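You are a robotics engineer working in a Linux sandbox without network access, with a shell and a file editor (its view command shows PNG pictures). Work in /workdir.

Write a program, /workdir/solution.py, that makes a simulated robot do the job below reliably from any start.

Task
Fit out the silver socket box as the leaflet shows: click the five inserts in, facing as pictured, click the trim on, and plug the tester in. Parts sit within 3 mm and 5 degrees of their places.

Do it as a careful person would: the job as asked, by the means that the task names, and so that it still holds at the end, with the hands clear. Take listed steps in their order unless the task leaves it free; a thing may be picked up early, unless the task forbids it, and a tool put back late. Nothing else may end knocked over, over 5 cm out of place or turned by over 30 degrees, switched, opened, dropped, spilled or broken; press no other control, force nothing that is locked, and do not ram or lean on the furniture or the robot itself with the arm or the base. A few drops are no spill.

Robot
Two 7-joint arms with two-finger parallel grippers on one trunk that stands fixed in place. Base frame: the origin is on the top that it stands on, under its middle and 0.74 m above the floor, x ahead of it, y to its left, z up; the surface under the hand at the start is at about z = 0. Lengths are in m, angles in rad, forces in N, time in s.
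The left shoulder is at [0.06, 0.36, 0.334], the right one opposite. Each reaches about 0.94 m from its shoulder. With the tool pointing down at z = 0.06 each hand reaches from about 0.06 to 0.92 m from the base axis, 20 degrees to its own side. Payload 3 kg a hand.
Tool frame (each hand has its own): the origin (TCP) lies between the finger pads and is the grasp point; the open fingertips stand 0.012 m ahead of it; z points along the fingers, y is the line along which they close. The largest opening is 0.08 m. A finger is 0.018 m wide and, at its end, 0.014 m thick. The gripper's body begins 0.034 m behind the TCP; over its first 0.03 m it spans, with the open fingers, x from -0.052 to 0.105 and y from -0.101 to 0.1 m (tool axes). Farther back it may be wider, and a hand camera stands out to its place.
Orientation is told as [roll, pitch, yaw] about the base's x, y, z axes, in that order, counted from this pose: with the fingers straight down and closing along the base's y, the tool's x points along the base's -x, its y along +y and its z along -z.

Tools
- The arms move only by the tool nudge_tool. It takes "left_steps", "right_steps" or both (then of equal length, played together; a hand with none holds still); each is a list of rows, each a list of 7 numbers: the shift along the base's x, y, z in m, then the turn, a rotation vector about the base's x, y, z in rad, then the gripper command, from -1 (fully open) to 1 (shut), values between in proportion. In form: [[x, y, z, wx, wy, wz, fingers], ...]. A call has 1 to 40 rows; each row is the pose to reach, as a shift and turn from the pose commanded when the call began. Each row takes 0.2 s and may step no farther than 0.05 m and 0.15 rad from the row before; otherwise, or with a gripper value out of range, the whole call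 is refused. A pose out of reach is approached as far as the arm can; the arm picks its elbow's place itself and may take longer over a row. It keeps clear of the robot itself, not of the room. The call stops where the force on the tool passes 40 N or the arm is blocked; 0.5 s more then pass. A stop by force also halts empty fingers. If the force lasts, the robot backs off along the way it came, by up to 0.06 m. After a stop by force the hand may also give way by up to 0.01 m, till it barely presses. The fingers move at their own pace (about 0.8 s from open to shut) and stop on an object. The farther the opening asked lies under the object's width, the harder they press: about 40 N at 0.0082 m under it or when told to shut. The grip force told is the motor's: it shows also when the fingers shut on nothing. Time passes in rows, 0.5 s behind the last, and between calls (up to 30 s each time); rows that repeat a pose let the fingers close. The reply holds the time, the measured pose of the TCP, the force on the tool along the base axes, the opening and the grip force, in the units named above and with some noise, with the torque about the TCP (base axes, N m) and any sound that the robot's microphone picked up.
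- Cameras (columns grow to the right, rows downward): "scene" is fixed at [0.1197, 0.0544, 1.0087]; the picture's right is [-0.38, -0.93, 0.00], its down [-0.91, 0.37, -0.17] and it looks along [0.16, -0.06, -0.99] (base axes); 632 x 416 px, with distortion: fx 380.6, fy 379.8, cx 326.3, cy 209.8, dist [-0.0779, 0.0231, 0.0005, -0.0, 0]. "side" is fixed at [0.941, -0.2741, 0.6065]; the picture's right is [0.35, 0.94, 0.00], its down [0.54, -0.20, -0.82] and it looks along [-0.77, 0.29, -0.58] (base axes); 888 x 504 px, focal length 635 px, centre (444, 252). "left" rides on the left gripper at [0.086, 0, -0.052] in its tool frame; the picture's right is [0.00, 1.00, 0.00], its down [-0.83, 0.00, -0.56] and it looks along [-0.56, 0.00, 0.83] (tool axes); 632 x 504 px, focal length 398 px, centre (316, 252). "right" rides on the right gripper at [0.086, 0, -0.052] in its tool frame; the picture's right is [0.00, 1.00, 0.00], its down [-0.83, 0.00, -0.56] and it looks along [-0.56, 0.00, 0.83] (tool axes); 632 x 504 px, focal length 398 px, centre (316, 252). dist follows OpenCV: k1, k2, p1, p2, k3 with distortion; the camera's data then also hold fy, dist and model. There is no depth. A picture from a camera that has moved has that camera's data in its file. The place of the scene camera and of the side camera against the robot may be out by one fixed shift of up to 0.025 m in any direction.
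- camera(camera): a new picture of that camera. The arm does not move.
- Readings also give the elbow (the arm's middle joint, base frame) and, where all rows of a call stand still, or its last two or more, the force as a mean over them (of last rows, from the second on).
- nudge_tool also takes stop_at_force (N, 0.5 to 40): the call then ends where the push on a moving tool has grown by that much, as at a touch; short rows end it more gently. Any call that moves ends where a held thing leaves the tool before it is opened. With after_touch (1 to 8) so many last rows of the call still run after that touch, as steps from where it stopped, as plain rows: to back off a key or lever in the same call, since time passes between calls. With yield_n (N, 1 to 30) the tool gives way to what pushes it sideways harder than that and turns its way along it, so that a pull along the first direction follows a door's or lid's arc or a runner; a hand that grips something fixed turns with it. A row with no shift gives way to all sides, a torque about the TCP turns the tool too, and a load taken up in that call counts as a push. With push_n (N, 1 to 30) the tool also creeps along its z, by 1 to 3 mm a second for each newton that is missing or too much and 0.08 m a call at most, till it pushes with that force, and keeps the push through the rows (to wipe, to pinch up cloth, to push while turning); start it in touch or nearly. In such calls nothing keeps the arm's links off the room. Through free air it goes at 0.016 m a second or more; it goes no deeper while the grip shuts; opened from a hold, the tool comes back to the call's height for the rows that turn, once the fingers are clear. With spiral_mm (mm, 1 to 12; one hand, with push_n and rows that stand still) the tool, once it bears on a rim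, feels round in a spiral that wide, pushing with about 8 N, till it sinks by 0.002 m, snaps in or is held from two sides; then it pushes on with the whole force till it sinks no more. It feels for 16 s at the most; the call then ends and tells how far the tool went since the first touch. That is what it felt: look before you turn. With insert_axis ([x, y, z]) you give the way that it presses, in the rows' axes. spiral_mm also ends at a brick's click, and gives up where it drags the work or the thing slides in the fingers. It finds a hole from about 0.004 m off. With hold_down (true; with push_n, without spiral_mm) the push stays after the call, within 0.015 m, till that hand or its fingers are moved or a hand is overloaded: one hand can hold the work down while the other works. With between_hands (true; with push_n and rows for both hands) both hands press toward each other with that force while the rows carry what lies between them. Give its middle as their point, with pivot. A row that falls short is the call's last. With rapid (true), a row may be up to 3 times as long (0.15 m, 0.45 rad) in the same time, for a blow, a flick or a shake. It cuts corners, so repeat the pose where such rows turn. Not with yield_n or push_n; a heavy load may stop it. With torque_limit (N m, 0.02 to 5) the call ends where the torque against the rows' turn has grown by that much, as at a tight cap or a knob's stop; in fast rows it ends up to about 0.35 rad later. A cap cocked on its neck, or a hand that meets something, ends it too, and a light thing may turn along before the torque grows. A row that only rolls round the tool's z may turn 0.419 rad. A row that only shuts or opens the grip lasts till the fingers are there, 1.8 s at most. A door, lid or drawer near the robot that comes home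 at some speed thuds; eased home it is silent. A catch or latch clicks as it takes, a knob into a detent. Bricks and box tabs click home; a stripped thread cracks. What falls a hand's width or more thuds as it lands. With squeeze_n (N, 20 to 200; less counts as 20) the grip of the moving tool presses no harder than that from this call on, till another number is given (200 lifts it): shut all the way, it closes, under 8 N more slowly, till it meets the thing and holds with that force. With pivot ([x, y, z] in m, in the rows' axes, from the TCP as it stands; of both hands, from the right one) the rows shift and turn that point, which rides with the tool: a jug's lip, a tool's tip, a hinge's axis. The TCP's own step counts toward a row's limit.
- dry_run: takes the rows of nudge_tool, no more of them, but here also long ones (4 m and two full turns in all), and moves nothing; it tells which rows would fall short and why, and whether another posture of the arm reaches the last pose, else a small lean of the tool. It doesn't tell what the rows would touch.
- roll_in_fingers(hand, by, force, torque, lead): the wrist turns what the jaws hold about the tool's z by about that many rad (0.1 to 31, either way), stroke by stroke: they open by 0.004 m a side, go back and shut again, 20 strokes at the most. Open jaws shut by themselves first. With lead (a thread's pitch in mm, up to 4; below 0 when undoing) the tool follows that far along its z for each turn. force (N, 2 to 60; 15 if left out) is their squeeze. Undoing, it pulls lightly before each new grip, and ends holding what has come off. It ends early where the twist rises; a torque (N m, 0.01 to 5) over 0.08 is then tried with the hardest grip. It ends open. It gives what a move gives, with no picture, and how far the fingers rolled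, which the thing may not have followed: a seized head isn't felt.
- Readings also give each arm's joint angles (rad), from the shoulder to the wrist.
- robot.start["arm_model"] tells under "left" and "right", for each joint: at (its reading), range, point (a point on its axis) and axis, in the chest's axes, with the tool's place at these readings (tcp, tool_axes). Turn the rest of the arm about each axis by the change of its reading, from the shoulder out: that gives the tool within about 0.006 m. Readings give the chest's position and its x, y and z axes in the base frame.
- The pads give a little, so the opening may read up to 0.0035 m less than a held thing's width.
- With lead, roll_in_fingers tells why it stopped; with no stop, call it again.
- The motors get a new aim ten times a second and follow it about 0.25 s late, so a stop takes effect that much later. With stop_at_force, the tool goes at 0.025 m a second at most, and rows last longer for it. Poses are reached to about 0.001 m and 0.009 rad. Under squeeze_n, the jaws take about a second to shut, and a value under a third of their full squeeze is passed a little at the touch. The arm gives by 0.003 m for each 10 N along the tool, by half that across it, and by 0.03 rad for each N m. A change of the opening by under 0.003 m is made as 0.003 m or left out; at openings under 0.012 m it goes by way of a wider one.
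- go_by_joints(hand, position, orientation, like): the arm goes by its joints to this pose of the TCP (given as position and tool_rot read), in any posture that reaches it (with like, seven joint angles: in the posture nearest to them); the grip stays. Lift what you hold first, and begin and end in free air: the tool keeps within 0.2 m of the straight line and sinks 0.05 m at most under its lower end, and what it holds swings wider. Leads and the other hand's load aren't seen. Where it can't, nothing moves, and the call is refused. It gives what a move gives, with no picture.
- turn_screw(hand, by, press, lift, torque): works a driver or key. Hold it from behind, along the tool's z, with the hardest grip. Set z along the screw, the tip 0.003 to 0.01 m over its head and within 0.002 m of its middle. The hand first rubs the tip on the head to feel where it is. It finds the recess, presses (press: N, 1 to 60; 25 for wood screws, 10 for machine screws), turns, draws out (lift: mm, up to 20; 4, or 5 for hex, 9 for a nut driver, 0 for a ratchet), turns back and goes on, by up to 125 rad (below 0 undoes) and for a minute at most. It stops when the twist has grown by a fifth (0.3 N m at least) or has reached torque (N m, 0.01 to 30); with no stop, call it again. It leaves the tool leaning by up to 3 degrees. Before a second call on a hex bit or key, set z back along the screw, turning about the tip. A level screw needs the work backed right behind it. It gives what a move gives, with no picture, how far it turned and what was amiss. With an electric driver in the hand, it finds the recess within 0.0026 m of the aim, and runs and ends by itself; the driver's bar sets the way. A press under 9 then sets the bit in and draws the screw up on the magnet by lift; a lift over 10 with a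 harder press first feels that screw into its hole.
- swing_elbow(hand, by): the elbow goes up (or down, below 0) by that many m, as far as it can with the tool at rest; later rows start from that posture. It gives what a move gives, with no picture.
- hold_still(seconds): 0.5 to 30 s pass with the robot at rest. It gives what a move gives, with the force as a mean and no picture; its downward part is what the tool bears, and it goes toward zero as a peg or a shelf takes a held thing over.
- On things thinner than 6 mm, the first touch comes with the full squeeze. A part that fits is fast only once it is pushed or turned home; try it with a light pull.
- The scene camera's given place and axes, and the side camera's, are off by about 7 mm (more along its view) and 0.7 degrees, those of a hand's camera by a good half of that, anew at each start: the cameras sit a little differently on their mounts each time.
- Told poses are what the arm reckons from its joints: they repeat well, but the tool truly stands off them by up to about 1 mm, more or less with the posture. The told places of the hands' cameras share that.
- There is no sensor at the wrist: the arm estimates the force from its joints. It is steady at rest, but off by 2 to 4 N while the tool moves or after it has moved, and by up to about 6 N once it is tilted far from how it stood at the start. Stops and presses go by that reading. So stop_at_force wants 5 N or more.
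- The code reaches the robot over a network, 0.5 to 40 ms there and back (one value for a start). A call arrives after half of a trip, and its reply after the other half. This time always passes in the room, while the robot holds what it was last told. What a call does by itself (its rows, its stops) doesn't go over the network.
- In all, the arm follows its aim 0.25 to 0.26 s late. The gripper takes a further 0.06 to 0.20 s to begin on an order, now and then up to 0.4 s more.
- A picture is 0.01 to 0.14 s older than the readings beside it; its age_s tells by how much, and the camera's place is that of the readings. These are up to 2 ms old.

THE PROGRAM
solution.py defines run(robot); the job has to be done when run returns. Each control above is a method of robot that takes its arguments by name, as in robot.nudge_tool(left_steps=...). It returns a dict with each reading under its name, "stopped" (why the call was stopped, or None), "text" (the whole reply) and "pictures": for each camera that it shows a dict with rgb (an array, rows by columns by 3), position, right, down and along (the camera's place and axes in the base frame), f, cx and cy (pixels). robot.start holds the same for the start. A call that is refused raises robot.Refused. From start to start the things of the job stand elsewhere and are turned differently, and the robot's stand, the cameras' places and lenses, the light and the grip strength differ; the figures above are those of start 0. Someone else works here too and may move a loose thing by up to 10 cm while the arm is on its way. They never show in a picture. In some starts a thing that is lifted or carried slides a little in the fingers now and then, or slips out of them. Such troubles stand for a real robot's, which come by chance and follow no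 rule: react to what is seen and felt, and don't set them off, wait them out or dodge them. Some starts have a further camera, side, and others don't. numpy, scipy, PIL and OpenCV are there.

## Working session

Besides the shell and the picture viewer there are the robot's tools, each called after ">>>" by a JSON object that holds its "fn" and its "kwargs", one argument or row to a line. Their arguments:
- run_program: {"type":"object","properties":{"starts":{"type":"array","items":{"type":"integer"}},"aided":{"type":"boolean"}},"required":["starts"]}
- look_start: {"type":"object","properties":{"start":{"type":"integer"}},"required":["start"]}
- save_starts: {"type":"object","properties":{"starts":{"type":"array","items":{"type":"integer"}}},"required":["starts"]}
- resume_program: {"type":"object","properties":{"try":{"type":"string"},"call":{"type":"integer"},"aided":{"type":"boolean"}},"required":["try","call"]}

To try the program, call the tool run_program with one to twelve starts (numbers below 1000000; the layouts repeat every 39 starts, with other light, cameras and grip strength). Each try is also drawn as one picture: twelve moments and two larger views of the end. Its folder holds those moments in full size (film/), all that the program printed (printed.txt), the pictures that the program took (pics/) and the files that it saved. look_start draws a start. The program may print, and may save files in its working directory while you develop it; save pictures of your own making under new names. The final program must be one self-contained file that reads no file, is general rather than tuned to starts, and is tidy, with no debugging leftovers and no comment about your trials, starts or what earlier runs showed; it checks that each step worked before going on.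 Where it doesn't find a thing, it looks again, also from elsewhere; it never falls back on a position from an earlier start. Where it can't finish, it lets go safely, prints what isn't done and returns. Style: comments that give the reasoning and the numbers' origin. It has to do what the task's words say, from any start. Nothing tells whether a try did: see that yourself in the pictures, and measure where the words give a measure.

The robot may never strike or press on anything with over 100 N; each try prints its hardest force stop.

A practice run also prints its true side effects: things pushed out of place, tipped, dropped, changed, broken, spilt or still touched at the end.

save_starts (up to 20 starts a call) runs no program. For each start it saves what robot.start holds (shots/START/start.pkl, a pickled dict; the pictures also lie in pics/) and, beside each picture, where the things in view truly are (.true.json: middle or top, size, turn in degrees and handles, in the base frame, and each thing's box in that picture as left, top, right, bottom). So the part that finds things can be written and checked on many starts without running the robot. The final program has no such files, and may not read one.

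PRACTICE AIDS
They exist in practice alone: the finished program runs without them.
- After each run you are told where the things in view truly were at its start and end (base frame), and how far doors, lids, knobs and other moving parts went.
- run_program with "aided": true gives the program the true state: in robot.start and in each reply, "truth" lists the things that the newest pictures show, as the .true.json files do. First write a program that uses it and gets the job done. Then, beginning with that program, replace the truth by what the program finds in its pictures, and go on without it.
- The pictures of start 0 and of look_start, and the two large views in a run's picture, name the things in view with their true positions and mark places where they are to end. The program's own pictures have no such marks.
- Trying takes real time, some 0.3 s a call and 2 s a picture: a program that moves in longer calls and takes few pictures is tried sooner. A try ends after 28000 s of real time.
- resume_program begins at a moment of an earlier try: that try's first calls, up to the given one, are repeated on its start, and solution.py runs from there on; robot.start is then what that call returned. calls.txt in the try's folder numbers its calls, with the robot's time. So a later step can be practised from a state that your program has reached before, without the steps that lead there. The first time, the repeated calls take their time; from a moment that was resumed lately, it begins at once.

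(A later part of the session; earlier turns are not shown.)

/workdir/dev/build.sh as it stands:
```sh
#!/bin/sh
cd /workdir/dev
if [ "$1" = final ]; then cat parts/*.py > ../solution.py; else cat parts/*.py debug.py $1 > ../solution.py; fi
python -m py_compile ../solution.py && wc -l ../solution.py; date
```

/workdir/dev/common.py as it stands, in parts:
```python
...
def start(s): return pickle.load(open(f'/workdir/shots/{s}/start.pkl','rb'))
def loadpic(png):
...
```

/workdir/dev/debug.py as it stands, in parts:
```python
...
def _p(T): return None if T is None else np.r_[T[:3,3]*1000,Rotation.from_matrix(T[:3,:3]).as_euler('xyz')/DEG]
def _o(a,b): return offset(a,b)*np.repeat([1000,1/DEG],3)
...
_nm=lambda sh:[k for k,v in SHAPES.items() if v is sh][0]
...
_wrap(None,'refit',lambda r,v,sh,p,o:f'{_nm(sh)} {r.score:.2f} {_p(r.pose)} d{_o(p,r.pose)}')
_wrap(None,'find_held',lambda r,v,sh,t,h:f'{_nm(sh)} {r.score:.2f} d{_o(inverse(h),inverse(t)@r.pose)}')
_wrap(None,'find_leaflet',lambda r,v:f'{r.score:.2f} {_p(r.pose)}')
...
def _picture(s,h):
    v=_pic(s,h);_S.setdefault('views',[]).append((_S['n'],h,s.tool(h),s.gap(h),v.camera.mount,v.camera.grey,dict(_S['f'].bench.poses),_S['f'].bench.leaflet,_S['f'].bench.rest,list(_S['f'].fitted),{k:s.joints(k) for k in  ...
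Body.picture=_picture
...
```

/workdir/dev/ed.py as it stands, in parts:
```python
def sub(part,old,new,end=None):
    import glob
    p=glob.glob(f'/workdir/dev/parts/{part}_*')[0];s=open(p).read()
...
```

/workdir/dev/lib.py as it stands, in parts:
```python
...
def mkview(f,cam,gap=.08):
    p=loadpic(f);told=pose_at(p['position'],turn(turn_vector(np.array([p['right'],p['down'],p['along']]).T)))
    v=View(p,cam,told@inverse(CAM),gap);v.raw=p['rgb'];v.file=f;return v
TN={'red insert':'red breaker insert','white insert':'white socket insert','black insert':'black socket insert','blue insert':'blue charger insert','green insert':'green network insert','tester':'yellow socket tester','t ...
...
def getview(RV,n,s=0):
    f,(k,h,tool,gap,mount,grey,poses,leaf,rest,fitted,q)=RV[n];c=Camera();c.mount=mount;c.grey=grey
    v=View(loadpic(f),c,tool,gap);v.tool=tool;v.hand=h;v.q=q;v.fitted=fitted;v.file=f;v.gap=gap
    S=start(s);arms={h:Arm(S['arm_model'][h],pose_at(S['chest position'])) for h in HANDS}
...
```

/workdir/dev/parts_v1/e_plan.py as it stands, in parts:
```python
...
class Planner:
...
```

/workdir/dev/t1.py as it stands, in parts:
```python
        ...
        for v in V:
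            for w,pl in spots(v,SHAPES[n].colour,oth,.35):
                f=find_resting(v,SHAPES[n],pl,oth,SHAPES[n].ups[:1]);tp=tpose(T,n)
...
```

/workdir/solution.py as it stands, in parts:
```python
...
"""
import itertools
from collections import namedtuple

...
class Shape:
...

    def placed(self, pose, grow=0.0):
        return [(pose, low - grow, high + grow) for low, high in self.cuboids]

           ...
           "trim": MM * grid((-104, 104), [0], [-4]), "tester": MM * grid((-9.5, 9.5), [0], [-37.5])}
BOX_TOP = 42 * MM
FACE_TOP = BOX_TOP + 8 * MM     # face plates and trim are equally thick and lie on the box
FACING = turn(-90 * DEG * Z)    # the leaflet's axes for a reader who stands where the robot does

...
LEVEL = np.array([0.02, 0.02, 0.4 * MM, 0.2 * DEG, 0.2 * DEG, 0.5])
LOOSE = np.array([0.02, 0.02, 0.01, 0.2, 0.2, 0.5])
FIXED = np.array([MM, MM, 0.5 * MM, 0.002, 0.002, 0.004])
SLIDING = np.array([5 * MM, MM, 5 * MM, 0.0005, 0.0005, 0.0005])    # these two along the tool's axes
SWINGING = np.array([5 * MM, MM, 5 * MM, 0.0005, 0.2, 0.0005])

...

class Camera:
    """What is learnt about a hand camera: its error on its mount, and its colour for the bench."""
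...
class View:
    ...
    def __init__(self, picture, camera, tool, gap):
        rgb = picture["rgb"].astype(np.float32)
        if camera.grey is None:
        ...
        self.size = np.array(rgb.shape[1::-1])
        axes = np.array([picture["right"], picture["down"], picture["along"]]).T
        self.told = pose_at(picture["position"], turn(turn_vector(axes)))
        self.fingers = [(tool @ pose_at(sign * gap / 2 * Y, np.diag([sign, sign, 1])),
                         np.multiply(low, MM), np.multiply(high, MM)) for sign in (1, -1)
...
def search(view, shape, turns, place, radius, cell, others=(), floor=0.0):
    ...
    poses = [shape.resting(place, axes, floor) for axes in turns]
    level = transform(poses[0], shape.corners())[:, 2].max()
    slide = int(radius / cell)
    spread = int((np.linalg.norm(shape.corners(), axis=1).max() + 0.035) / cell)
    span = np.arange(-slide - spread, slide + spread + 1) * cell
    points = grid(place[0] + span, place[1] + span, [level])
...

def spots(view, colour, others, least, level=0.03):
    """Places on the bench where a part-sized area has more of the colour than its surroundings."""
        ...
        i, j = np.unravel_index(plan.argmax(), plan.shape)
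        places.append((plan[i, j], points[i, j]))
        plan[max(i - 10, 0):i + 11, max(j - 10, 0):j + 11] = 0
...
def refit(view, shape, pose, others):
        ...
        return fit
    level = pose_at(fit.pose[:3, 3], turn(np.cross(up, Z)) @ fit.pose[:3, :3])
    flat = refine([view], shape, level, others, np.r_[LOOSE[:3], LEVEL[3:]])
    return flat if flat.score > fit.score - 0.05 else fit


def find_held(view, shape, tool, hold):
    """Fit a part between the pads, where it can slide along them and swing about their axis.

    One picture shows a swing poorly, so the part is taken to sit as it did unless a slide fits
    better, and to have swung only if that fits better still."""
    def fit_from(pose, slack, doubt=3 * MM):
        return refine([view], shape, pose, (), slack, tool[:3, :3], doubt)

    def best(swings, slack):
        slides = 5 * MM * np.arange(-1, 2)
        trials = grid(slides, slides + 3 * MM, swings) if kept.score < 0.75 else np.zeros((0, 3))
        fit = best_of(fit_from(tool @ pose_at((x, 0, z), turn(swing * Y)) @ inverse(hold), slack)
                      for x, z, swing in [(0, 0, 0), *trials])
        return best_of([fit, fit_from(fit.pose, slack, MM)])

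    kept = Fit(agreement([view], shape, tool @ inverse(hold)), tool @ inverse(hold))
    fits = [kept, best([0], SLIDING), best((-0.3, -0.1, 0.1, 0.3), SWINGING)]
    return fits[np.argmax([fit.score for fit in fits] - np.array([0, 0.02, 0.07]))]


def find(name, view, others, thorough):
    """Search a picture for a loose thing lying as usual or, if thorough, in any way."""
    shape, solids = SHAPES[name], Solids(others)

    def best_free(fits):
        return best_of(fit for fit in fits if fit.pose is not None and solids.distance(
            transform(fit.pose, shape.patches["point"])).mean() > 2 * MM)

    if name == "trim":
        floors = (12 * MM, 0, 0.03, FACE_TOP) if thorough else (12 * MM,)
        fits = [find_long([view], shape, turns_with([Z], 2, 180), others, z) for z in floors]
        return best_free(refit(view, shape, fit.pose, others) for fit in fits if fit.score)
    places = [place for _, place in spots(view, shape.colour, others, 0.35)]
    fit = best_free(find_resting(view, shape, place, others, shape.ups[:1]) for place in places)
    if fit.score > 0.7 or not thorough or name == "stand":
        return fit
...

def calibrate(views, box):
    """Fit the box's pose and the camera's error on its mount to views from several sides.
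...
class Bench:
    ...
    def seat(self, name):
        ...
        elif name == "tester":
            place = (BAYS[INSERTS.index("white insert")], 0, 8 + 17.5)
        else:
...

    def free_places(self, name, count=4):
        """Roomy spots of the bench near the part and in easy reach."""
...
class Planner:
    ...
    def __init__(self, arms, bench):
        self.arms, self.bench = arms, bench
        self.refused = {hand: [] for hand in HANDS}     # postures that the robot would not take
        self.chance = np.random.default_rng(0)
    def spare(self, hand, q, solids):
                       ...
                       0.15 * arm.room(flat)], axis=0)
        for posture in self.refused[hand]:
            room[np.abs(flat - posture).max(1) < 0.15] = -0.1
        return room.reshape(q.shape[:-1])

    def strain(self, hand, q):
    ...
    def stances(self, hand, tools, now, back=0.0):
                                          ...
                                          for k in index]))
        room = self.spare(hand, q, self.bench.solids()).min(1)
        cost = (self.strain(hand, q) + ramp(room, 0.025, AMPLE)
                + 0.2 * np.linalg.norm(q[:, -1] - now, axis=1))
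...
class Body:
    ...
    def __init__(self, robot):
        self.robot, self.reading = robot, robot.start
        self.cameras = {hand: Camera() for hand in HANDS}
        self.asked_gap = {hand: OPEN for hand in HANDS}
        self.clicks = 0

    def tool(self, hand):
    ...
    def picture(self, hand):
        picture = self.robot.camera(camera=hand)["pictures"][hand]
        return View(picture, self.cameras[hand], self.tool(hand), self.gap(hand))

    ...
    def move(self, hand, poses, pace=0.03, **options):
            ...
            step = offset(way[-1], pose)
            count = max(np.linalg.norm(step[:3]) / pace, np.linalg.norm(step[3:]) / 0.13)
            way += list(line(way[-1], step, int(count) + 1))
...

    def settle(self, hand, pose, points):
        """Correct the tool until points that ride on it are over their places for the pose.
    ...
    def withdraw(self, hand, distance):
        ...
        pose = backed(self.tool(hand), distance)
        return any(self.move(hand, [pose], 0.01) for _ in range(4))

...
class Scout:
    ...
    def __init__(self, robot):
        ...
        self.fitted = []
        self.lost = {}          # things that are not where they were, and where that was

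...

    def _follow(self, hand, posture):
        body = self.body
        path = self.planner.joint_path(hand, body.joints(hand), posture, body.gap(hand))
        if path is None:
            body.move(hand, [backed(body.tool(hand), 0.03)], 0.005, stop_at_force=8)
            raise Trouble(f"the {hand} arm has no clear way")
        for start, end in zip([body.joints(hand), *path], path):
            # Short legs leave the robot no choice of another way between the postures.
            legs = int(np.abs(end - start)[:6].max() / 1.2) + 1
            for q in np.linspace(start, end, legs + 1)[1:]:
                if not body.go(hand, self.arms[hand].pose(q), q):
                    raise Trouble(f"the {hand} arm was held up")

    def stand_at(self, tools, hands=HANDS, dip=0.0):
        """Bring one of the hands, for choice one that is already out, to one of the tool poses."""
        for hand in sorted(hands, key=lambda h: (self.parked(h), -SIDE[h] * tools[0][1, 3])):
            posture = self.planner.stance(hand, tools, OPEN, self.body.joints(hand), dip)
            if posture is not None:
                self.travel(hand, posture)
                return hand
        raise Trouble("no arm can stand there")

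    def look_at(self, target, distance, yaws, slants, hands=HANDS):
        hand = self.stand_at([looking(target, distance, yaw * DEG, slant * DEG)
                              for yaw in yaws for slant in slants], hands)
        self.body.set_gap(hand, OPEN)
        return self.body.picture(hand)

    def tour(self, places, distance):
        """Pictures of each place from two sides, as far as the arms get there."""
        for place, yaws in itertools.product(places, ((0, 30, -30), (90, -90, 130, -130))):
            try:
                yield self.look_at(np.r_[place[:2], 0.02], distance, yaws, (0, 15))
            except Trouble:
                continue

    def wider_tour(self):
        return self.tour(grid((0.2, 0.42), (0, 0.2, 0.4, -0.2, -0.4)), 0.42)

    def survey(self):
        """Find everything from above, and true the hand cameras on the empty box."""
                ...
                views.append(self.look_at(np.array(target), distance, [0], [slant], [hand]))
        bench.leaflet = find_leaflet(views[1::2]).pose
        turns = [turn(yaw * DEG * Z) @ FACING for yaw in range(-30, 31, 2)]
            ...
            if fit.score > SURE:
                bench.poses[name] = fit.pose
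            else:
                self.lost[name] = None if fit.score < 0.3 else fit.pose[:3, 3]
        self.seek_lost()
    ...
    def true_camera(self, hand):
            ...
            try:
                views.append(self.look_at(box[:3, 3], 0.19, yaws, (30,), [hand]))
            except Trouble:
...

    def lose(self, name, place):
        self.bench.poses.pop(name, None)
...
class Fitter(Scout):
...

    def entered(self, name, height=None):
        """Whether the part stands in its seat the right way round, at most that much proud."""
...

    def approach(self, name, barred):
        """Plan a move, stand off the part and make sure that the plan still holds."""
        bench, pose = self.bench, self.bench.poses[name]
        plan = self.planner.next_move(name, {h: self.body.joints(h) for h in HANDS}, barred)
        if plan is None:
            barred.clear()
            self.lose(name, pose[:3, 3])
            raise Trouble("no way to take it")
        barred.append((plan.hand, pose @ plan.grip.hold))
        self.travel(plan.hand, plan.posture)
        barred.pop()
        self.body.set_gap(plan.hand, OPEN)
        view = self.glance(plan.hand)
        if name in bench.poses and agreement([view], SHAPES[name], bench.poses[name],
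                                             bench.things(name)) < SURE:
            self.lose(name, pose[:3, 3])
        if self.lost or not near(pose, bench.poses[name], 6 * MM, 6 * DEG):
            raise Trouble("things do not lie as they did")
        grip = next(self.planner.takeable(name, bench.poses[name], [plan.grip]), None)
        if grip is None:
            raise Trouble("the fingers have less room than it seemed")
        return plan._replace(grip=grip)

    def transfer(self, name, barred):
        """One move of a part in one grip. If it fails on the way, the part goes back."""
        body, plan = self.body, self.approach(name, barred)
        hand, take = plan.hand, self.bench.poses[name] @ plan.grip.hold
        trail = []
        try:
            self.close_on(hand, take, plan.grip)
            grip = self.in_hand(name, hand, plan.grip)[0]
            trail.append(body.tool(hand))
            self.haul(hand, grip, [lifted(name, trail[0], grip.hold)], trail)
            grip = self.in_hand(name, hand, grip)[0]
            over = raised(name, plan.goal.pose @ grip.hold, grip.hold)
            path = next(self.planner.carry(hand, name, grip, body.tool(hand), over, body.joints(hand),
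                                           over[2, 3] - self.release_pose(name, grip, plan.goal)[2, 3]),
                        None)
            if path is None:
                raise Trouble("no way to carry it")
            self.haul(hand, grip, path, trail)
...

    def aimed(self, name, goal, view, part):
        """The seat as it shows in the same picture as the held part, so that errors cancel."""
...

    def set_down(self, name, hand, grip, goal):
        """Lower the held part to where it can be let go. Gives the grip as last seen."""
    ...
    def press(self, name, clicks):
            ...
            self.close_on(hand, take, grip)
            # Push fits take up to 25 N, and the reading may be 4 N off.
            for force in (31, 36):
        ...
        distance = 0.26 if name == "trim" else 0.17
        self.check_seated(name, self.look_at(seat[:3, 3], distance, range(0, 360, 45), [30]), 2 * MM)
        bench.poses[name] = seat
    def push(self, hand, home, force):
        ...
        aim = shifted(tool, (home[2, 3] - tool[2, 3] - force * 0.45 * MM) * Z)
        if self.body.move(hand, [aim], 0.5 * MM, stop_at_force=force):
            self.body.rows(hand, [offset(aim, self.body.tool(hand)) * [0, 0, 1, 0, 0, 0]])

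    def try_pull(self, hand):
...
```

```bash
cd /workdir/dev; python - <<'E'
from ed import sub
sub('a','import itertools\n','import copy\nimport itertools\n')
sub('b','''    def placed(self, pose, grow=0.0):''','''    def on_any_ground(self):
        """The same shape, with outlines that may be lighter or darker than what lies behind."""
        shape = copy.deepcopy(self)
        shape.edges["colour"][shape.edges["kind"] == OUTLINE] = METAL
        return shape

    def placed(self, pose, grow=0.0):''')
sub('c','class Camera:','''def told_pose(picture):
    axes = np.array([picture["right"], picture["down"], picture["along"]]).T
    return pose_at(picture["position"], turn(turn_vector(axes)))


class Camera:
    """A hand camera: its told pose on the tool, its error on its mount, its colour for the bench."""

    def __init__(self, on_tool):
        self.on_tool, self.mount, self.grey = on_tool, np.eye(4), None


class View:
    """One picture of a hand camera, with its colours given as shares of the bench's."""

    def __init__(self, picture, camera, gap):
''','        rgb = picture["rgb"]')
sub('c','''        axes = np.array([picture["right"], picture["down"], picture["along"]]).T
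        self.told = pose_at(picture["position"], turn(turn_vector(axes)))
        self.fingers = [(tool @''','''        self.told = told_pose(picture)
        self.tool = self.told @ inverse(camera.on_tool)
        self.fingers = [(self.tool @''')
sub('c','''    level = transform(poses[0], shape.corners())[:, 2].max()
''','''    level = transform(poses[0], shape.corners())[:, 2].max()
    if view.eye[2] < level + 0.04:
        return []       # from so low there is no plan view
''')
sub('c','''    level = pose_at(fit.pose[:3, 3], turn(np.cross(up, Z))''','''    level = pose_at(fit.pose[:3, 3], turn(np.cross(up, Z)) @ fit.pose[:3, :3])
    flat = refine([view], shape, level, others, np.r_[LOOSE[:3], LEVEL[3:]])
    # Distance shows worst. If a known floor is near, the thing is slid onto it along the sight.
    sight = flat.pose[:3, 3] - view.eye
    for floor in (0, REST_TOP) if shape is SHAPES["trim"] else (0,):
        drop = floor - transform(flat.pose, shape.corners())[:, 2].min()
        if abs(drop) < 5 * MM and unit(sight)[2] < -0.3:
            flat = refine([view], shape, shifted(flat.pose, sight * drop / sight[2]), others, RESTING)
    return flat if flat.score > fit.score - 0.06 else fit


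def find_held(view, shape, hold, may_swing):
    """Fit a part between the pads, where it can slide along them and swing about their axis.

    One picture shows a swing poorly, so the part is taken to sit as it did unless a slide fits
    better, and to have swung only if that fits better still."""
    def rated(pose):
        return Fit(agreement([view], shape, pose, error=0.25 * MM), pose)

    def fit_from(pose, slack, doubt):
        return rated(refine([view], shape, pose, (), slack, view.tool[:3, :3], doubt).pose)

    def best(swings, slack):
        slides = 5 * MM * np.arange(-1, 2)
        trials = grid(slides, slides + 3 * MM, swings) if kept.score < 0.6 else ()
        guesses = [view.tool @ pose_at((x, 0, z), turn(swing * Y)) @ inverse(hold)
                   for x, z, swing in [(0, 0, 0), *trials]]
        fit = best_of([fit_from(kept.pose, slack, MM)]
                      + [fit_from(guess, slack, 3 * MM) for guess in guesses])
        return best_of([fit, fit_from(fit.pose, slack, MM)])

    shape = shape.on_any_ground()
    kept = rated(view.tool @ inverse(hold))
    fits = [kept, best([0], SLIDING),
            best((-0.3, -0.1, 0.1, 0.3), SWINGING) if may_swing else NOTHING]
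    return fits[np.argmax([fit.score for fit in fits] - np.array([0, 0.02, 0.07]))]


def find(name, view, others, thorough):
    """Search a picture for a loose thing lying as usual or, if thorough, in any way."""
    shape, solids, fits = SHAPES[name], Solids(others), []
    if name == "trim":
        for floor in (0, 0.025, 0.04, 0.055) if thorough else (REST_TOP,):
            fit = find_long([view], shape, turns_with([Z], 2, 180), others, floor)
            fits += [refit(view, shape, fit.pose, others)] if fit.score else []
    elif not thorough or name == "stand":
        fits = [find_resting(view, shape, place, others, shape.ups[:1])
                for place in spots(view, shape.colour, others, 0.35, 0.03)]
    else:
        for (colour, least), floor in itertools.product(
                {"dark": 0.35, shape.colour: 0.08}.items(), (0, BOX_TOP)):
            fits += [find_tumbled(view, shape, place, others, floor)
                     for place in spots(view, colour, others, least, floor + 0.03)
                     if not floor or solids.distance(place) < 0.045]
    return best_of(fit for fit in fits if fit.score and solids.distance(
        transform(fit.pose, shape.patches["point"])).mean() > 2 * MM)


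''','def calibrate(')
sub('c','def spots(view, colour, others, least, level=0.03):','def spots(view, colour, others, least, level):')
sub('c','places.append((plan[i, j], points[i, j]))','places.append(points[i, j])')
sub('c','LOOSE = np.array','RESTING = np.array([0.02, 0.02, 0.05 * MM, 0.05 * DEG, 0.05 * DEG, 0.5])\nLOOSE = np.array')
sub('c','SLIDING = np.array([5 * MM, MM, 5 * MM, 0.0005, 0.0005, 0.0005])','SLIDING = np.array([5 * MM, MM, 5 * MM, 0.001, 0.0005, 0.001])')
sub('c','SWINGING = np.array([5 * MM, MM, 5 * MM, 0.0005, 0.2, 0.0005])','SWINGING = np.array([5 * MM, MM, 5 * MM, 0.001, 0.2, 0.001])')
sub('b','BOX_TOP = 42 * MM\n','BOX_TOP = 42 * MM\nREST_TOP = 12 * MM              # of the wooden rest on which the trim is laid out\n')
sub('e','''        for posture in self.refused[hand]:
            room[np.abs(flat - posture).max(1) < 0.15] = -0.1
''','')
sub('e','''        room = self.spare(hand, q, self.bench.solids()).min(1)
''','''        for posture in self.refused[hand]:
            good &= np.abs(q[:, -1] - posture).max(1) > 0.2
        room = self.spare(hand, q, self.bench.solids()).min(1)
''')
sub('e',"# postures that the robot would not take","# postures that could not be reached")
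sub('f','''        self.cameras = {hand: Camera() for hand in HANDS}
''','''        self.cameras = {
            hand: Camera(inverse(self.tool(hand)) @ told_pose(robot.start["pictures"][hand]))
            for hand in HANDS}
''')
sub('f','self.cameras[hand], self.tool(hand), self.gap(hand))','self.cameras[hand], self.gap(hand))')
sub('f','''np.linalg.norm(step[3:]) / 0.13)''','''np.linalg.norm(step[3:]) / 0.11)
            way += list(line(way[-1], step, int(count) + 1))
        while len(way) > 1:
            # A call takes 40 rows, and its turn has to stay under a half turn to be unambiguous.
            steps = list(itertools.takewhile(lambda step: np.linalg.norm(step[3:]) < 2.9,
                                             (offset(self.tool(hand), pose) for pose in way[1:41])))
            way = way[len(steps):]
            if not (self.rows(hand, steps, **options) and near(self.tool(hand), way[0], 4 * MM, 2 * DEG)):
                return False
        return True

''','    def settle(')
sub('f','self.move(hand, [pose], 0.01) for _ in range(4))','self.move(hand, [pose], 0.01, stop_at_force=15) for _ in range(4))')

sub('g','self.lost = {}          # things that are not where they were, and where that was','self.lost = {}          # things that are not where they were, and their last poses')
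sub('g','    def _follow(self, hand, posture):','''    def _follow(self, hand, posture):
        body, arm = self.body, self.arms[hand]
        # Short legs leave the robot no choice of another way; where it refuses, shorter ones follow.
        for leg in (1.2, 0.6, 0.3):
            path = self.planner.joint_path(hand, body.joints(hand), posture, body.gap(hand))
            if path is None:
                body.withdraw(hand, 0.02)
                continue
            stops = [q for a, b in zip([body.joints(hand), *path], path)
                     for q in np.linspace(a, b, int(np.abs(b - a)[:6].max() / leg) + 2)[1:]]
            if all(body.go(hand, arm.pose(q), q) for q in stops):
                return
            if body.reading["stopped"]:
                break
        self.planner.refused[hand].append(posture)
        raise Trouble(f"the {hand} arm found no way")

    def stand_at(self, tools, hands=HANDS, back=0.0):
        """Bring an open hand to, or that far short of, one of the tool poses; early ones first."""
        solids = self.bench.solids()
        tools = [tool for tool in tools if clearance(solids, tool, PALM) > 4 * MM
                 and clearance(solids, backed(tool, back), hand_balls(OPEN)) > AMPLE]
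        stances = [stance for hand in hands
                   for stance in self.planner.stances(hand, tools, self.body.joints(hand), back)]
        if not stances:
            raise Trouble("no arm can stand there")
        stance = min(stances, key=lambda s: s.cost + 0.5 * self.parked(s.hand) + 0.02 * s.index)
        self.travel(stance.hand, stance.posture)
        self.body.set_gap(stance.hand, OPEN)
        return stance.hand

    def look_at(self, target, distance, yaws, slant, hands=HANDS):
        tools = [looking(target, distance, yaw * DEG, slant * DEG) for yaw in yaws]
        return self.body.picture(self.stand_at(tools, hands))

    def tour(self, places, distance):
        """Pictures of each place from two sides, as far as the arms get there."""
        tall = Solids(self.bench.trunk)
        for place in places:
            tools = [looking(place, distance, yaw * DEG, slant * DEG)
                     for slant in (20, 5, 35) for yaw in range(0, 360, 45)]
            tools = [t for t in tools if not tall.hide(place[None], transform(t, CAMERA_AT[None])[0])]
            for _ in range(2):
                try:
                    view = self.body.picture(self.stand_at(tools))
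                except Trouble:
                    continue
                tools = [tool for tool in tools if tool[:3, 1] @ view.tool[:3, 1] < 0.3]
                yield view

    def wider_tour(self):
        """From 0.42 m a picture takes in half a metre or more; the bench is 1.2 m by 0.9 m."""
        middle = self.bench.poses["box"][1, 3] if "box" in self.bench.poses else 0
        return self.tour(grid((0.14, 0.42), middle + np.array([0, 0.33, -0.33]), [0.04]), 0.42)

    def survey(self):
        """Find everything from above, and true the hand cameras on the empty box."""
        bench, views = self.bench, []
        for hand, side in SIDE.items():
            for target, distance, slant in (((0.28, 0.22 * side, 0), 0.5, 0),
                                            ((0.5, 0.1 * side, 0), 0.55, 22)):
                views.append(self.look_at(np.array(target), distance, [0], slant, [hand]))
''','        bench.leaflet = find_leaflet')
sub('g','self.lost[name] = None if fit.score < 0.3 else fit.pose[:3, 3]','self.lost[name] = None if fit.score < 0.35 else fit.pose')
sub('g','0.19, yaws, (30,), [hand])','0.19, yaws, 30, [hand])')
sub('g','    def lose(self, name, place):','''    def lose(self, name):
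        self.lost[name] = self.bench.poses.pop(name, None)

    def seek_lost(self):
        """Look for each lost thing about where it was, then all over the bench."""
        for name, last in list(self.lost.items()):
            nearby = () if last is None else self.tour([np.r_[last[:2, 3], 0.04]], 0.3)
            pose = self.seek(name, nearby)
            pose = self.seek(name, self.wider_tour()) if pose is None else pose
            del self.lost[name]
            if pose is not None:
                self.bench.poses[name] = pose

    def seek(self, name, tour):
        """The pose in which a tour shows a thing, or None. Odd finds get a closer look."""
        shape, others, views = SHAPES[name], self.bench.things(name), []
        for view in tour:
            views.append(view)
            fit = best_of([find(name, view, others, False)]
                          + [refit(view, shape, pose, others) for pose in self.bench.sockets(name)])
            if fit.score > 0.7:
                return fit.pose
        fits = [find(name, view, others, True) for view in views]
        fits += [refit(view, shape, pose, others) for view in views for pose in self.bench.sockets(name)]
        fits = sorted((fit for fit in fits if fit.score > 0.35), key=lambda fit: -fit.score)
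        for fit in distinct(fits, 4):
            close = list(self.tour([fit.pose[:3, 3]], 0.3 if name == "trim" else 0.19))
            fit = confirm(close, shape, fit.pose, others)
            if fit.score > 0.5:
                return fit.pose
        return None

    def glance(self, hand, target):
        """Check the loose things that the hand sees well against the map."""
        view, bench = self.body.picture(hand), self.bench
        for name, pose in list(bench.poses.items()):
            shape, others = SHAPES[name], bench.things(name)
            if (name in ("box", *self.fitted) or np.linalg.norm(pose[:3, 3] - view.eye) > 0.32
                    or colour_agreement([view], shape, pose, others)[1] < 0.5):
                continue
            fit = refit(view, shape, pose, others)
            if fit.score < SURE:
                fit = best_of([fit, find(name, view, others, False)])
            if fit.score > SURE:
                bench.poses[name] = fit.pose
            elif fit.score < (0.45 if name == target else 0.35):
                self.lose(name)


class Fitter(Scout):
    """Takes the parts to their seats and presses them home."""

    def fit(self, name):
        """Bring one part home, starting afresh from what is seen whenever a step fails."""
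        barred, clicks, misses = [], self.body.clicks, 0
        for _ in range(24):
            try:
                self.seek_lost()
                if name not in self.bench.poses:
                    misses += 1
                    if misses > 2:
                        break
                    self.lose(name)
                elif self.entered(name):
                    self.press(name, clicks)
                    self.fitted.append(name)
                    return
                else:
                    self.transfer(name, self.approach(name, barred))
                    barred.clear()
            except Trouble as trouble:
                print(f"{name}: {trouble}")
        raise Trouble(f"the {name} could not be " + ("found" if misses > 2 else "fitted"))

''','    def entered(')
sub('g','    def approach(self, name, barred):','''    def approach(self, name, barred):
        """Plan a move, stand off the part and make sure that the plan still holds.

        The grip is barred, so that another one is tried should this move fail."""
        bench, pose = self.bench, self.bench.poses[name]
        plan = self.planner.next_move(name, {h: self.body.joints(h) for h in HANDS}, barred)
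        if plan is None:
            barred.clear()
            self.lose(name)
            raise Trouble("no way to take it")
        barred.append((plan.hand, pose @ plan.grip.hold))
        self.travel(plan.hand, plan.posture)
        self.body.set_gap(plan.hand, OPEN)
        self.glance(plan.hand, name)
        if self.lost or not near(pose, bench.poses[name], 6 * MM, 6 * DEG):
            raise Trouble("things do not lie as they did")
        grip = next(self.planner.takeable(name, bench.poses[name], [plan.grip], SCANT), None)
        if grip is None:
            raise Trouble("the fingers have less room than it seemed")
        return plan._replace(grip=grip)

    def transfer(self, name, plan):
        """One move of a part in one grip. If it fails on the way, the part goes back."""
        body, poses = self.body, self.bench.poses
        hand, grip, trail = plan.hand, plan.grip, []
        try:
            self.straddle(hand, poses[name] @ grip.hold, grip)
            grip = self.between_pads(name, hand, grip)[0]
            if not near(grip.hold, plan.grip.hold, 5 * MM, 4 * DEG):
                raise Trouble("it does not lie as it did")
            way = self.planner.carry(hand, name, grip, body.tool(hand), body.joints(hand),
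                                     [self.end(name, grip, plan.goal)], SCANT)
            if way is None:
                raise Trouble("no way to carry it")
            self.close(hand, grip)
            self.haul(hand, grip, way[2], trail)
            grip = (self.insert if plan.goal.slack else self.put_down)(name, hand, grip, plan.goal)
            poses[name] = body.tool(hand) @ inverse(grip.hold)
        except Trouble:
            if self.holds(hand, grip):
                body.move(hand, trail[:0:-1], 0.02)
            if self.holds(hand, grip):
                body.move(hand, trail[:1], 0.003, stop_at_force=8)
            if trail:
                poses[name] = body.tool(hand) @ inverse(grip.hold)
            self.lose(name)
            raise
        finally:
            self.let_go(hand, grip)

    def holds(self, hand, grip):
        """The pads give by up to 3.5 mm."""
        return self.body.asked_gap[hand] == 0 and -4 * MM < self.body.gap(hand) - grip.width < 2 * MM

    def straddle(self, hand, take, grip):
        body = self.body
        body.set_gap(hand, grip.opening)
        if not (body.move(hand, [backed(take, 0.035)], 0.005, stop_at_force=10)
                and body.move(hand, [take], 0.003, stop_at_force=8)):
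            raise Trouble("the fingers did not get round it")

    def close(self, hand, grip):
        self.body.set_gap(hand, 0)
        if not self.holds(hand, grip):
            raise Trouble("the fingers did not close on it")

    def check_held(self, hand, grip):
        if not self.holds(hand, grip):
            raise Trouble("it left the fingers")

    def between_pads(self, name, hand, grip):
        """The grip as a new picture shows it, since parts slide in the fingers; and the picture."""
        view = self.body.picture(hand)
        fit = find_held(view, SHAPES[name], grip.hold, self.holds(hand, grip))
        if fit.score < 0.35:
            raise Trouble("it cannot be made out between the fingers")
        return grip._replace(hold=inverse(fit.pose) @ view.tool), view

    def haul(self, hand, grip, path, trail):
        """Carry along the path, and add to the trail as much of it as was gone."""
        for _ in range(3):
            rest = path[len(trail):]
            arrived = self.body.move(hand, rest, 0.02)
            misses = [np.linalg.norm(offset(self.body.tool(hand), pose) * PACES) for pose in rest]
            trail += list(rest[:len(rest) if arrived else np.argmin(misses)])
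            self.check_held(hand, grip)
            if arrived:
                return
            if self.body.reading["stopped"]:
                break
        raise Trouble("the arm did not get there")

    def end(self, name, grip, goal):
        ends = self.planner.ends(name, grip, [goal], SCANT)
        if not ends:
            raise Trouble("held like this it cannot be let go")
        return ends[0]

''','    def aimed(')
sub('g','    def set_down(self, name, hand, grip, goal):','''    def put_down(self, name, hand, grip, goal):
        """Lower the held part until it stands. Gives the grip as last seen."""
        body, grip = self.body, self.between_pads(name, hand, grip)[0]
        release = self.end(name, grip, goal)[2]
        if body.move(hand, [shifted(release, 0.03 * Z)], 0.005, stop_at_force=8):
            body.move(hand, [release], 0.002, stop_at_force=6)
        self.check_held(hand, grip)
        if not near(body.tool(hand), release, 4 * MM, 3 * DEG):
            raise Trouble("it could not be set down")
        return grip

    def insert(self, name, hand, grip, goal):
        """Lower the held part into its seat until it can be let go. Gives the grip as last seen."""
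        body = self.body
        for _ in range(3):
            for _ in range(2):
                grip, view = self.between_pads(name, hand, grip)
                seat = self.aimed(name, goal, view, view.tool @ inverse(grip.hold))
                release = self.end(name, grip, goal)[2][2, 3]
                mouth = shifted(seat.pose @ grip.hold, DEPTH[name] * Z)
                poised = shifted(mouth, 3 * MM * Z)
                if not near(body.tool(hand), poised, 1.5 * MM, DEG):
                    body.move(hand, [poised], 4 * MM, stop_at_force=8)
                self.check_held(hand, grip)
            body.settle(hand, poised, transform(inverse(grip.hold), LEADING[name]))
            guided = mouth[2, 3] - max(DEPTH[name] / 4, 3.5 * MM)
            self.check_held(hand, grip)
            body.lower(hand, release, 10)
            if self.holds(hand, grip) and body.tool(hand)[2, 3] > guided:
                # It stands on the rim: seats have only about 0.5 mm of play.
                body.rows(hand, np.zeros((2, 6)), push_n=10, spiral_mm=3, insert_axis=[0, 0, -1])
            self.check_held(hand, grip)
            if body.tool(hand)[2, 3] < guided:
                return grip
            body.move(hand, [shifted(body.tool(hand), 0.015 * Z)], 0.005)
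            self.check_held(hand, grip)
        raise Trouble("it does not enter its seat")

    def let_go(self, hand, grip):
        body = self.body
        if body.asked_gap[hand] == 0:
            body.set_gap(hand, min(max(body.gap(hand), grip.width) + 8 * MM, OPEN))
        body.withdraw(hand, 0.06)

    def press(self, name, clicks):
        """Push a part home that has entered its seat, and see that it is.

        It is pushed in the grip: under flat fingertips the arm would hit the stop hard when the
        clips let it in."""
        body, bench, seat = self.body, self.bench, self.bench.seat(name)
        choices = pushing_grips(name)
        above = 0.06 + max(bench.poses[name][2, 3] - seat[2, 3], 0)
        hand = self.stand_at([seat @ grip.hold for grip in choices], back=above)
        grip = min(choices, key=lambda g: np.linalg.norm(offset(body.tool(hand), seat @ g.hold)))
        self.check_seated(name, body.picture(hand), DEPTH[name] - 1.5 * MM)
        # Before it clicks, a part rests at least 1 mm proud.
        take = shifted(seat @ grip.hold, max(bench.poses[name][2, 3] - seat[2, 3], MM) * Z)
        try:
            self.straddle(hand, take, grip)
            self.close(hand, grip)
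''','            # Push fits take')
sub('g','range(0, 360, 45), [30]), 2 * MM)','range(0, 360, 45), 30), 2 * MM)')
sub('g','''        if self.body.move(hand, [aim], 0.5 * MM, stop_at_force=force):
''','''        self.body.move(hand, [aim], 0.5 * MM, stop_at_force=force)
        if not self.body.reading["stopped"]:
''')
sub('g','''        bench.poses[name] = fit.pose
        if fit.score < 0.4 or not self.entered(name, height):
            self.lose(name, fit.pose[:3, 3])''','''        bench.poses[name] = fit.pose
        if fit.score < 0.4 or not self.entered(name, height):
            self.lose(name)''')
sub('e','0, 8 + 17.5)','0, 8 + 18.5)')
sub('e','    def free_places(','''    def sockets(self, name):
        """The poses that a part has if it has dropped into a seat, its own or another."""
        if name in INSERTS:
            return [self.seat(other) for other in INSERTS[INSERTS.index(name):]]
        return [self.seat(name)] if name in DEPTH else []

    def free_places(''')
sub('c','def calibrate(','''def confirm(views, shape, pose, others):
    """Fit a doubtful find to close views from two sides; it scores as in the worse of them."""
    floor = max(transform(pose, shape.corners())[:, 2].min(), 0)
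    guesses = [pose] + [refit(view, shape, pose, others).pose for view in views]
    if len(shape.ups) > 1:
        guesses += [find_tumbled(view, shape, pose[:3, 3], others, floor).pose for view in views]
    fit = best_of(refine(views, shape, guess, others, LOOSE) for guess in guesses
                  if views and guess is not None)
    scores = [agreement([view], shape, fit.pose, others) for view in views
              if colour_agreement([view], shape, fit.pose, others)[1] > 0.4]
    return Fit(min(scores, default=0), fit.pose)


def calibrate(''')
s=open('lib.py').read()
s=s.replace("v=View(p,cam,told@inverse(CAM),gap)","v=View(p,cam,gap)").replace("c=Camera();c.mount","c=Camera(inverse(tool)@told_pose(loadpic(f)));c.mount").replace("View(loadpic(f),c,tool,gap);v.tool=tool;","View(loadpic(f),c,gap);")
open('lib.py','w').write(s)
s=open('debug.py').read()
s=s.replace("lambda r,v,sh,t,h:f'{_nm(sh)} {r.score:.2f} d{_o(inverse(h),inverse(t)@r.pose)}')","lambda r,v,sh,h,m:f'{_nm(sh)} {r.score:.2f} d{_o(inverse(h),inverse(v.tool)@r.pose)}')\n_wrap(None,'confirm',lambda r,v,sh,p,o:f'{_nm(sh)} {len(v)} {r.score:.2f} {_p(r.pose)}')")
s=s.replace("(_S['n'],h,s.tool(h),","(_S['n'],h,v.tool,").replace("def _nm","def _nm")
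open('debug.py','w').write(s)
E
sed -i 's/Camera()/Camera(CAM)/; s/for w,pl in spots(v,SHAPES\[n\].colour,oth,.35)/for pl in spots(v,SHAPES[n].colour,oth,.35,.03)/' t1.py; ./build.sh; grep -n 'left the tool' ../runs/019_start0/log.txt | cut -c1-250; python -m pyflakes ../solution.py 2>&1 | head; timeout 300 python t1.py | grep -o 'black[^t]*t\|blue[^t]*t'
```

```text
1965 ../solution.py
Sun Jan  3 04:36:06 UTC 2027
199:  #102 t181 nudge l [ 294.7 -333.4  104.7] [  0.3   0.1 -78. ] F [-0.4 -0.3 -0.7] gap 12.0 stopped in row 4 (left hand): the held thing left the tool; the commanded pose is now the measured one  
python3.13: No module named pyflakes
black 0.83(3,0) X0.27 0.27(14,81) X0.26 0.88 X0.26 t
blue  0.87 0.83 t
black 0.71(4,1) X0.31 X0.33 0.84 0.70 X0.28 t
blue  0.82 0.63(2,4) 0.81 0.91(3,0) 0.87(4,0) 0.92(3,0) t
black X0.25 0.85 0.83 X0.28 0.77 X0.33 0.86 X0.30 X0.25 t
blue  0.82 0.91 t
black X0.33 0.82(3,1) X0.27 0.38(5,76) X0.28 X0.40 X0.39 X0.32 0.84 t
blue  0.76(3,0) 0.86(3,0) 0.82 0.87 t
black X0.26 X0.32 X0.32 0.92(3,0) X0.25 X0.25 0.20(5,83) t
blue  0.85 0.92 0.85(3,0) 0.84(3,0) 0.93(3,0) t
black 0.33(10,63) 0.77 0.37(11,65) X0.29 0.63 0.88 0.43(11,56) t
blue  0.86 0.86 t
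black X0.38 X0.27 X0.29 0.85(4,0) 0.20(9,59) 0.89 X0.26 X0.37 X0.33 0.22(19,16) t
blue  0.81(3,0) 0.91(3,0) 0.92 t
black 0.86(3,0) 0.29(16,40) X0.28 X0.27 X0.32 0.88 t
blue  0.82 0.88 0.90(3,0) t
```

```bash
cd /workdir && ls dev dev/parts runs && wc -l dev/parts/* solution.py && cat dev/build.sh dev/lg.sh dev/ctx.sh
```

```text
dev:
all.py
all2.sh
base0.py
build.sh
cal0.pkl
common.py
ctx.sh
debug.py
dims.py
ed.py
exp1.py
exp2.py
exp_head.py
exp_tilt.py
held.py
kin0.py
lg.sh
lib.py
mkres.py
mont.py
o.txt
o1.txt
o2.txt
parts
parts_v1
plot.py
probe.py
res.py
sn1.py
survey_prog.py
t1.py
t10.py
t11.py
t12.py
t2.py
t3.py
t4.py
t5.py
t6.py
t7.py
t8.py
t9.py
why.py
why2.py
why3.py

dev/parts:
a_head.py
b_shapes.py
c_vision.py
d_arm.py
e_plan.py
f_body.py
g_job.py

runs:
003_start0
004_start10
005_start1
005_start11
005_start12
005_start2
005_start3
005_start5
005_start6
005_start9
006_start0
007_start0
008_start0
009_start0
010_start1
011_start1
012_start1
013_start1
014_start1
015_start1
016_start1
017_start1
018_start1
019_start0
019_start11
019_start14
019_start3
019_start4
019_start7
020_start4
021_start4
022_start10
   127 dev/parts/a_head.py
   225 dev/parts/b_shapes.py
   468 dev/parts/c_vision.py
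   127 dev/parts/d_arm.py
   421 dev/parts/e_plan.py
   101 dev/parts/f_body.py
   439 dev/parts/g_job.py
  1965 solution.py
  3873 total
#!/bin/sh
cd /workdir/dev
if [ "$1" = final ]; then cat parts/*.py > ../solution.py; else cat parts/*.py debug.py $1 > ../solution.py; fi
python -m py_compile ../solution.py && wc -l ../solution.py; date
#!/bin/sh
# lg.sh run [from-pattern]: condensed log
awk -v p="${2:-.}" '$0~p{on=1} on' /workdir/runs/$1*/log.txt | grep -v '^       true \|go_by.*  dq 0.0\| camera ' | sed 's/stopped in row \([0-9]*\) ([a-z]* hand): the force on the tool changed.*tool got/TOUCH r\1/; s/; the commanded pose is now the measured one//; s/  */ /g; s/(0.[0-9]s)//' | cut -c1-170
#!/bin/sh
# ctx.sh run pattern before after [count]
grep -v ' camera \|true socket box\|true trim rest\|true keypad' /workdir/runs/$1*/log.txt | grep -B$3 -A$4 -m${5:-1} "$2" | sed 's/stopped in row \([0-9]*\) ([a-z]* hand): the force on the tool changed.*tool got/TOUCH r\1/; s/; the commanded pose is now the measured one//; s/  */ /g; s/(0.[0-9]s)//' | cut -c1-170
```

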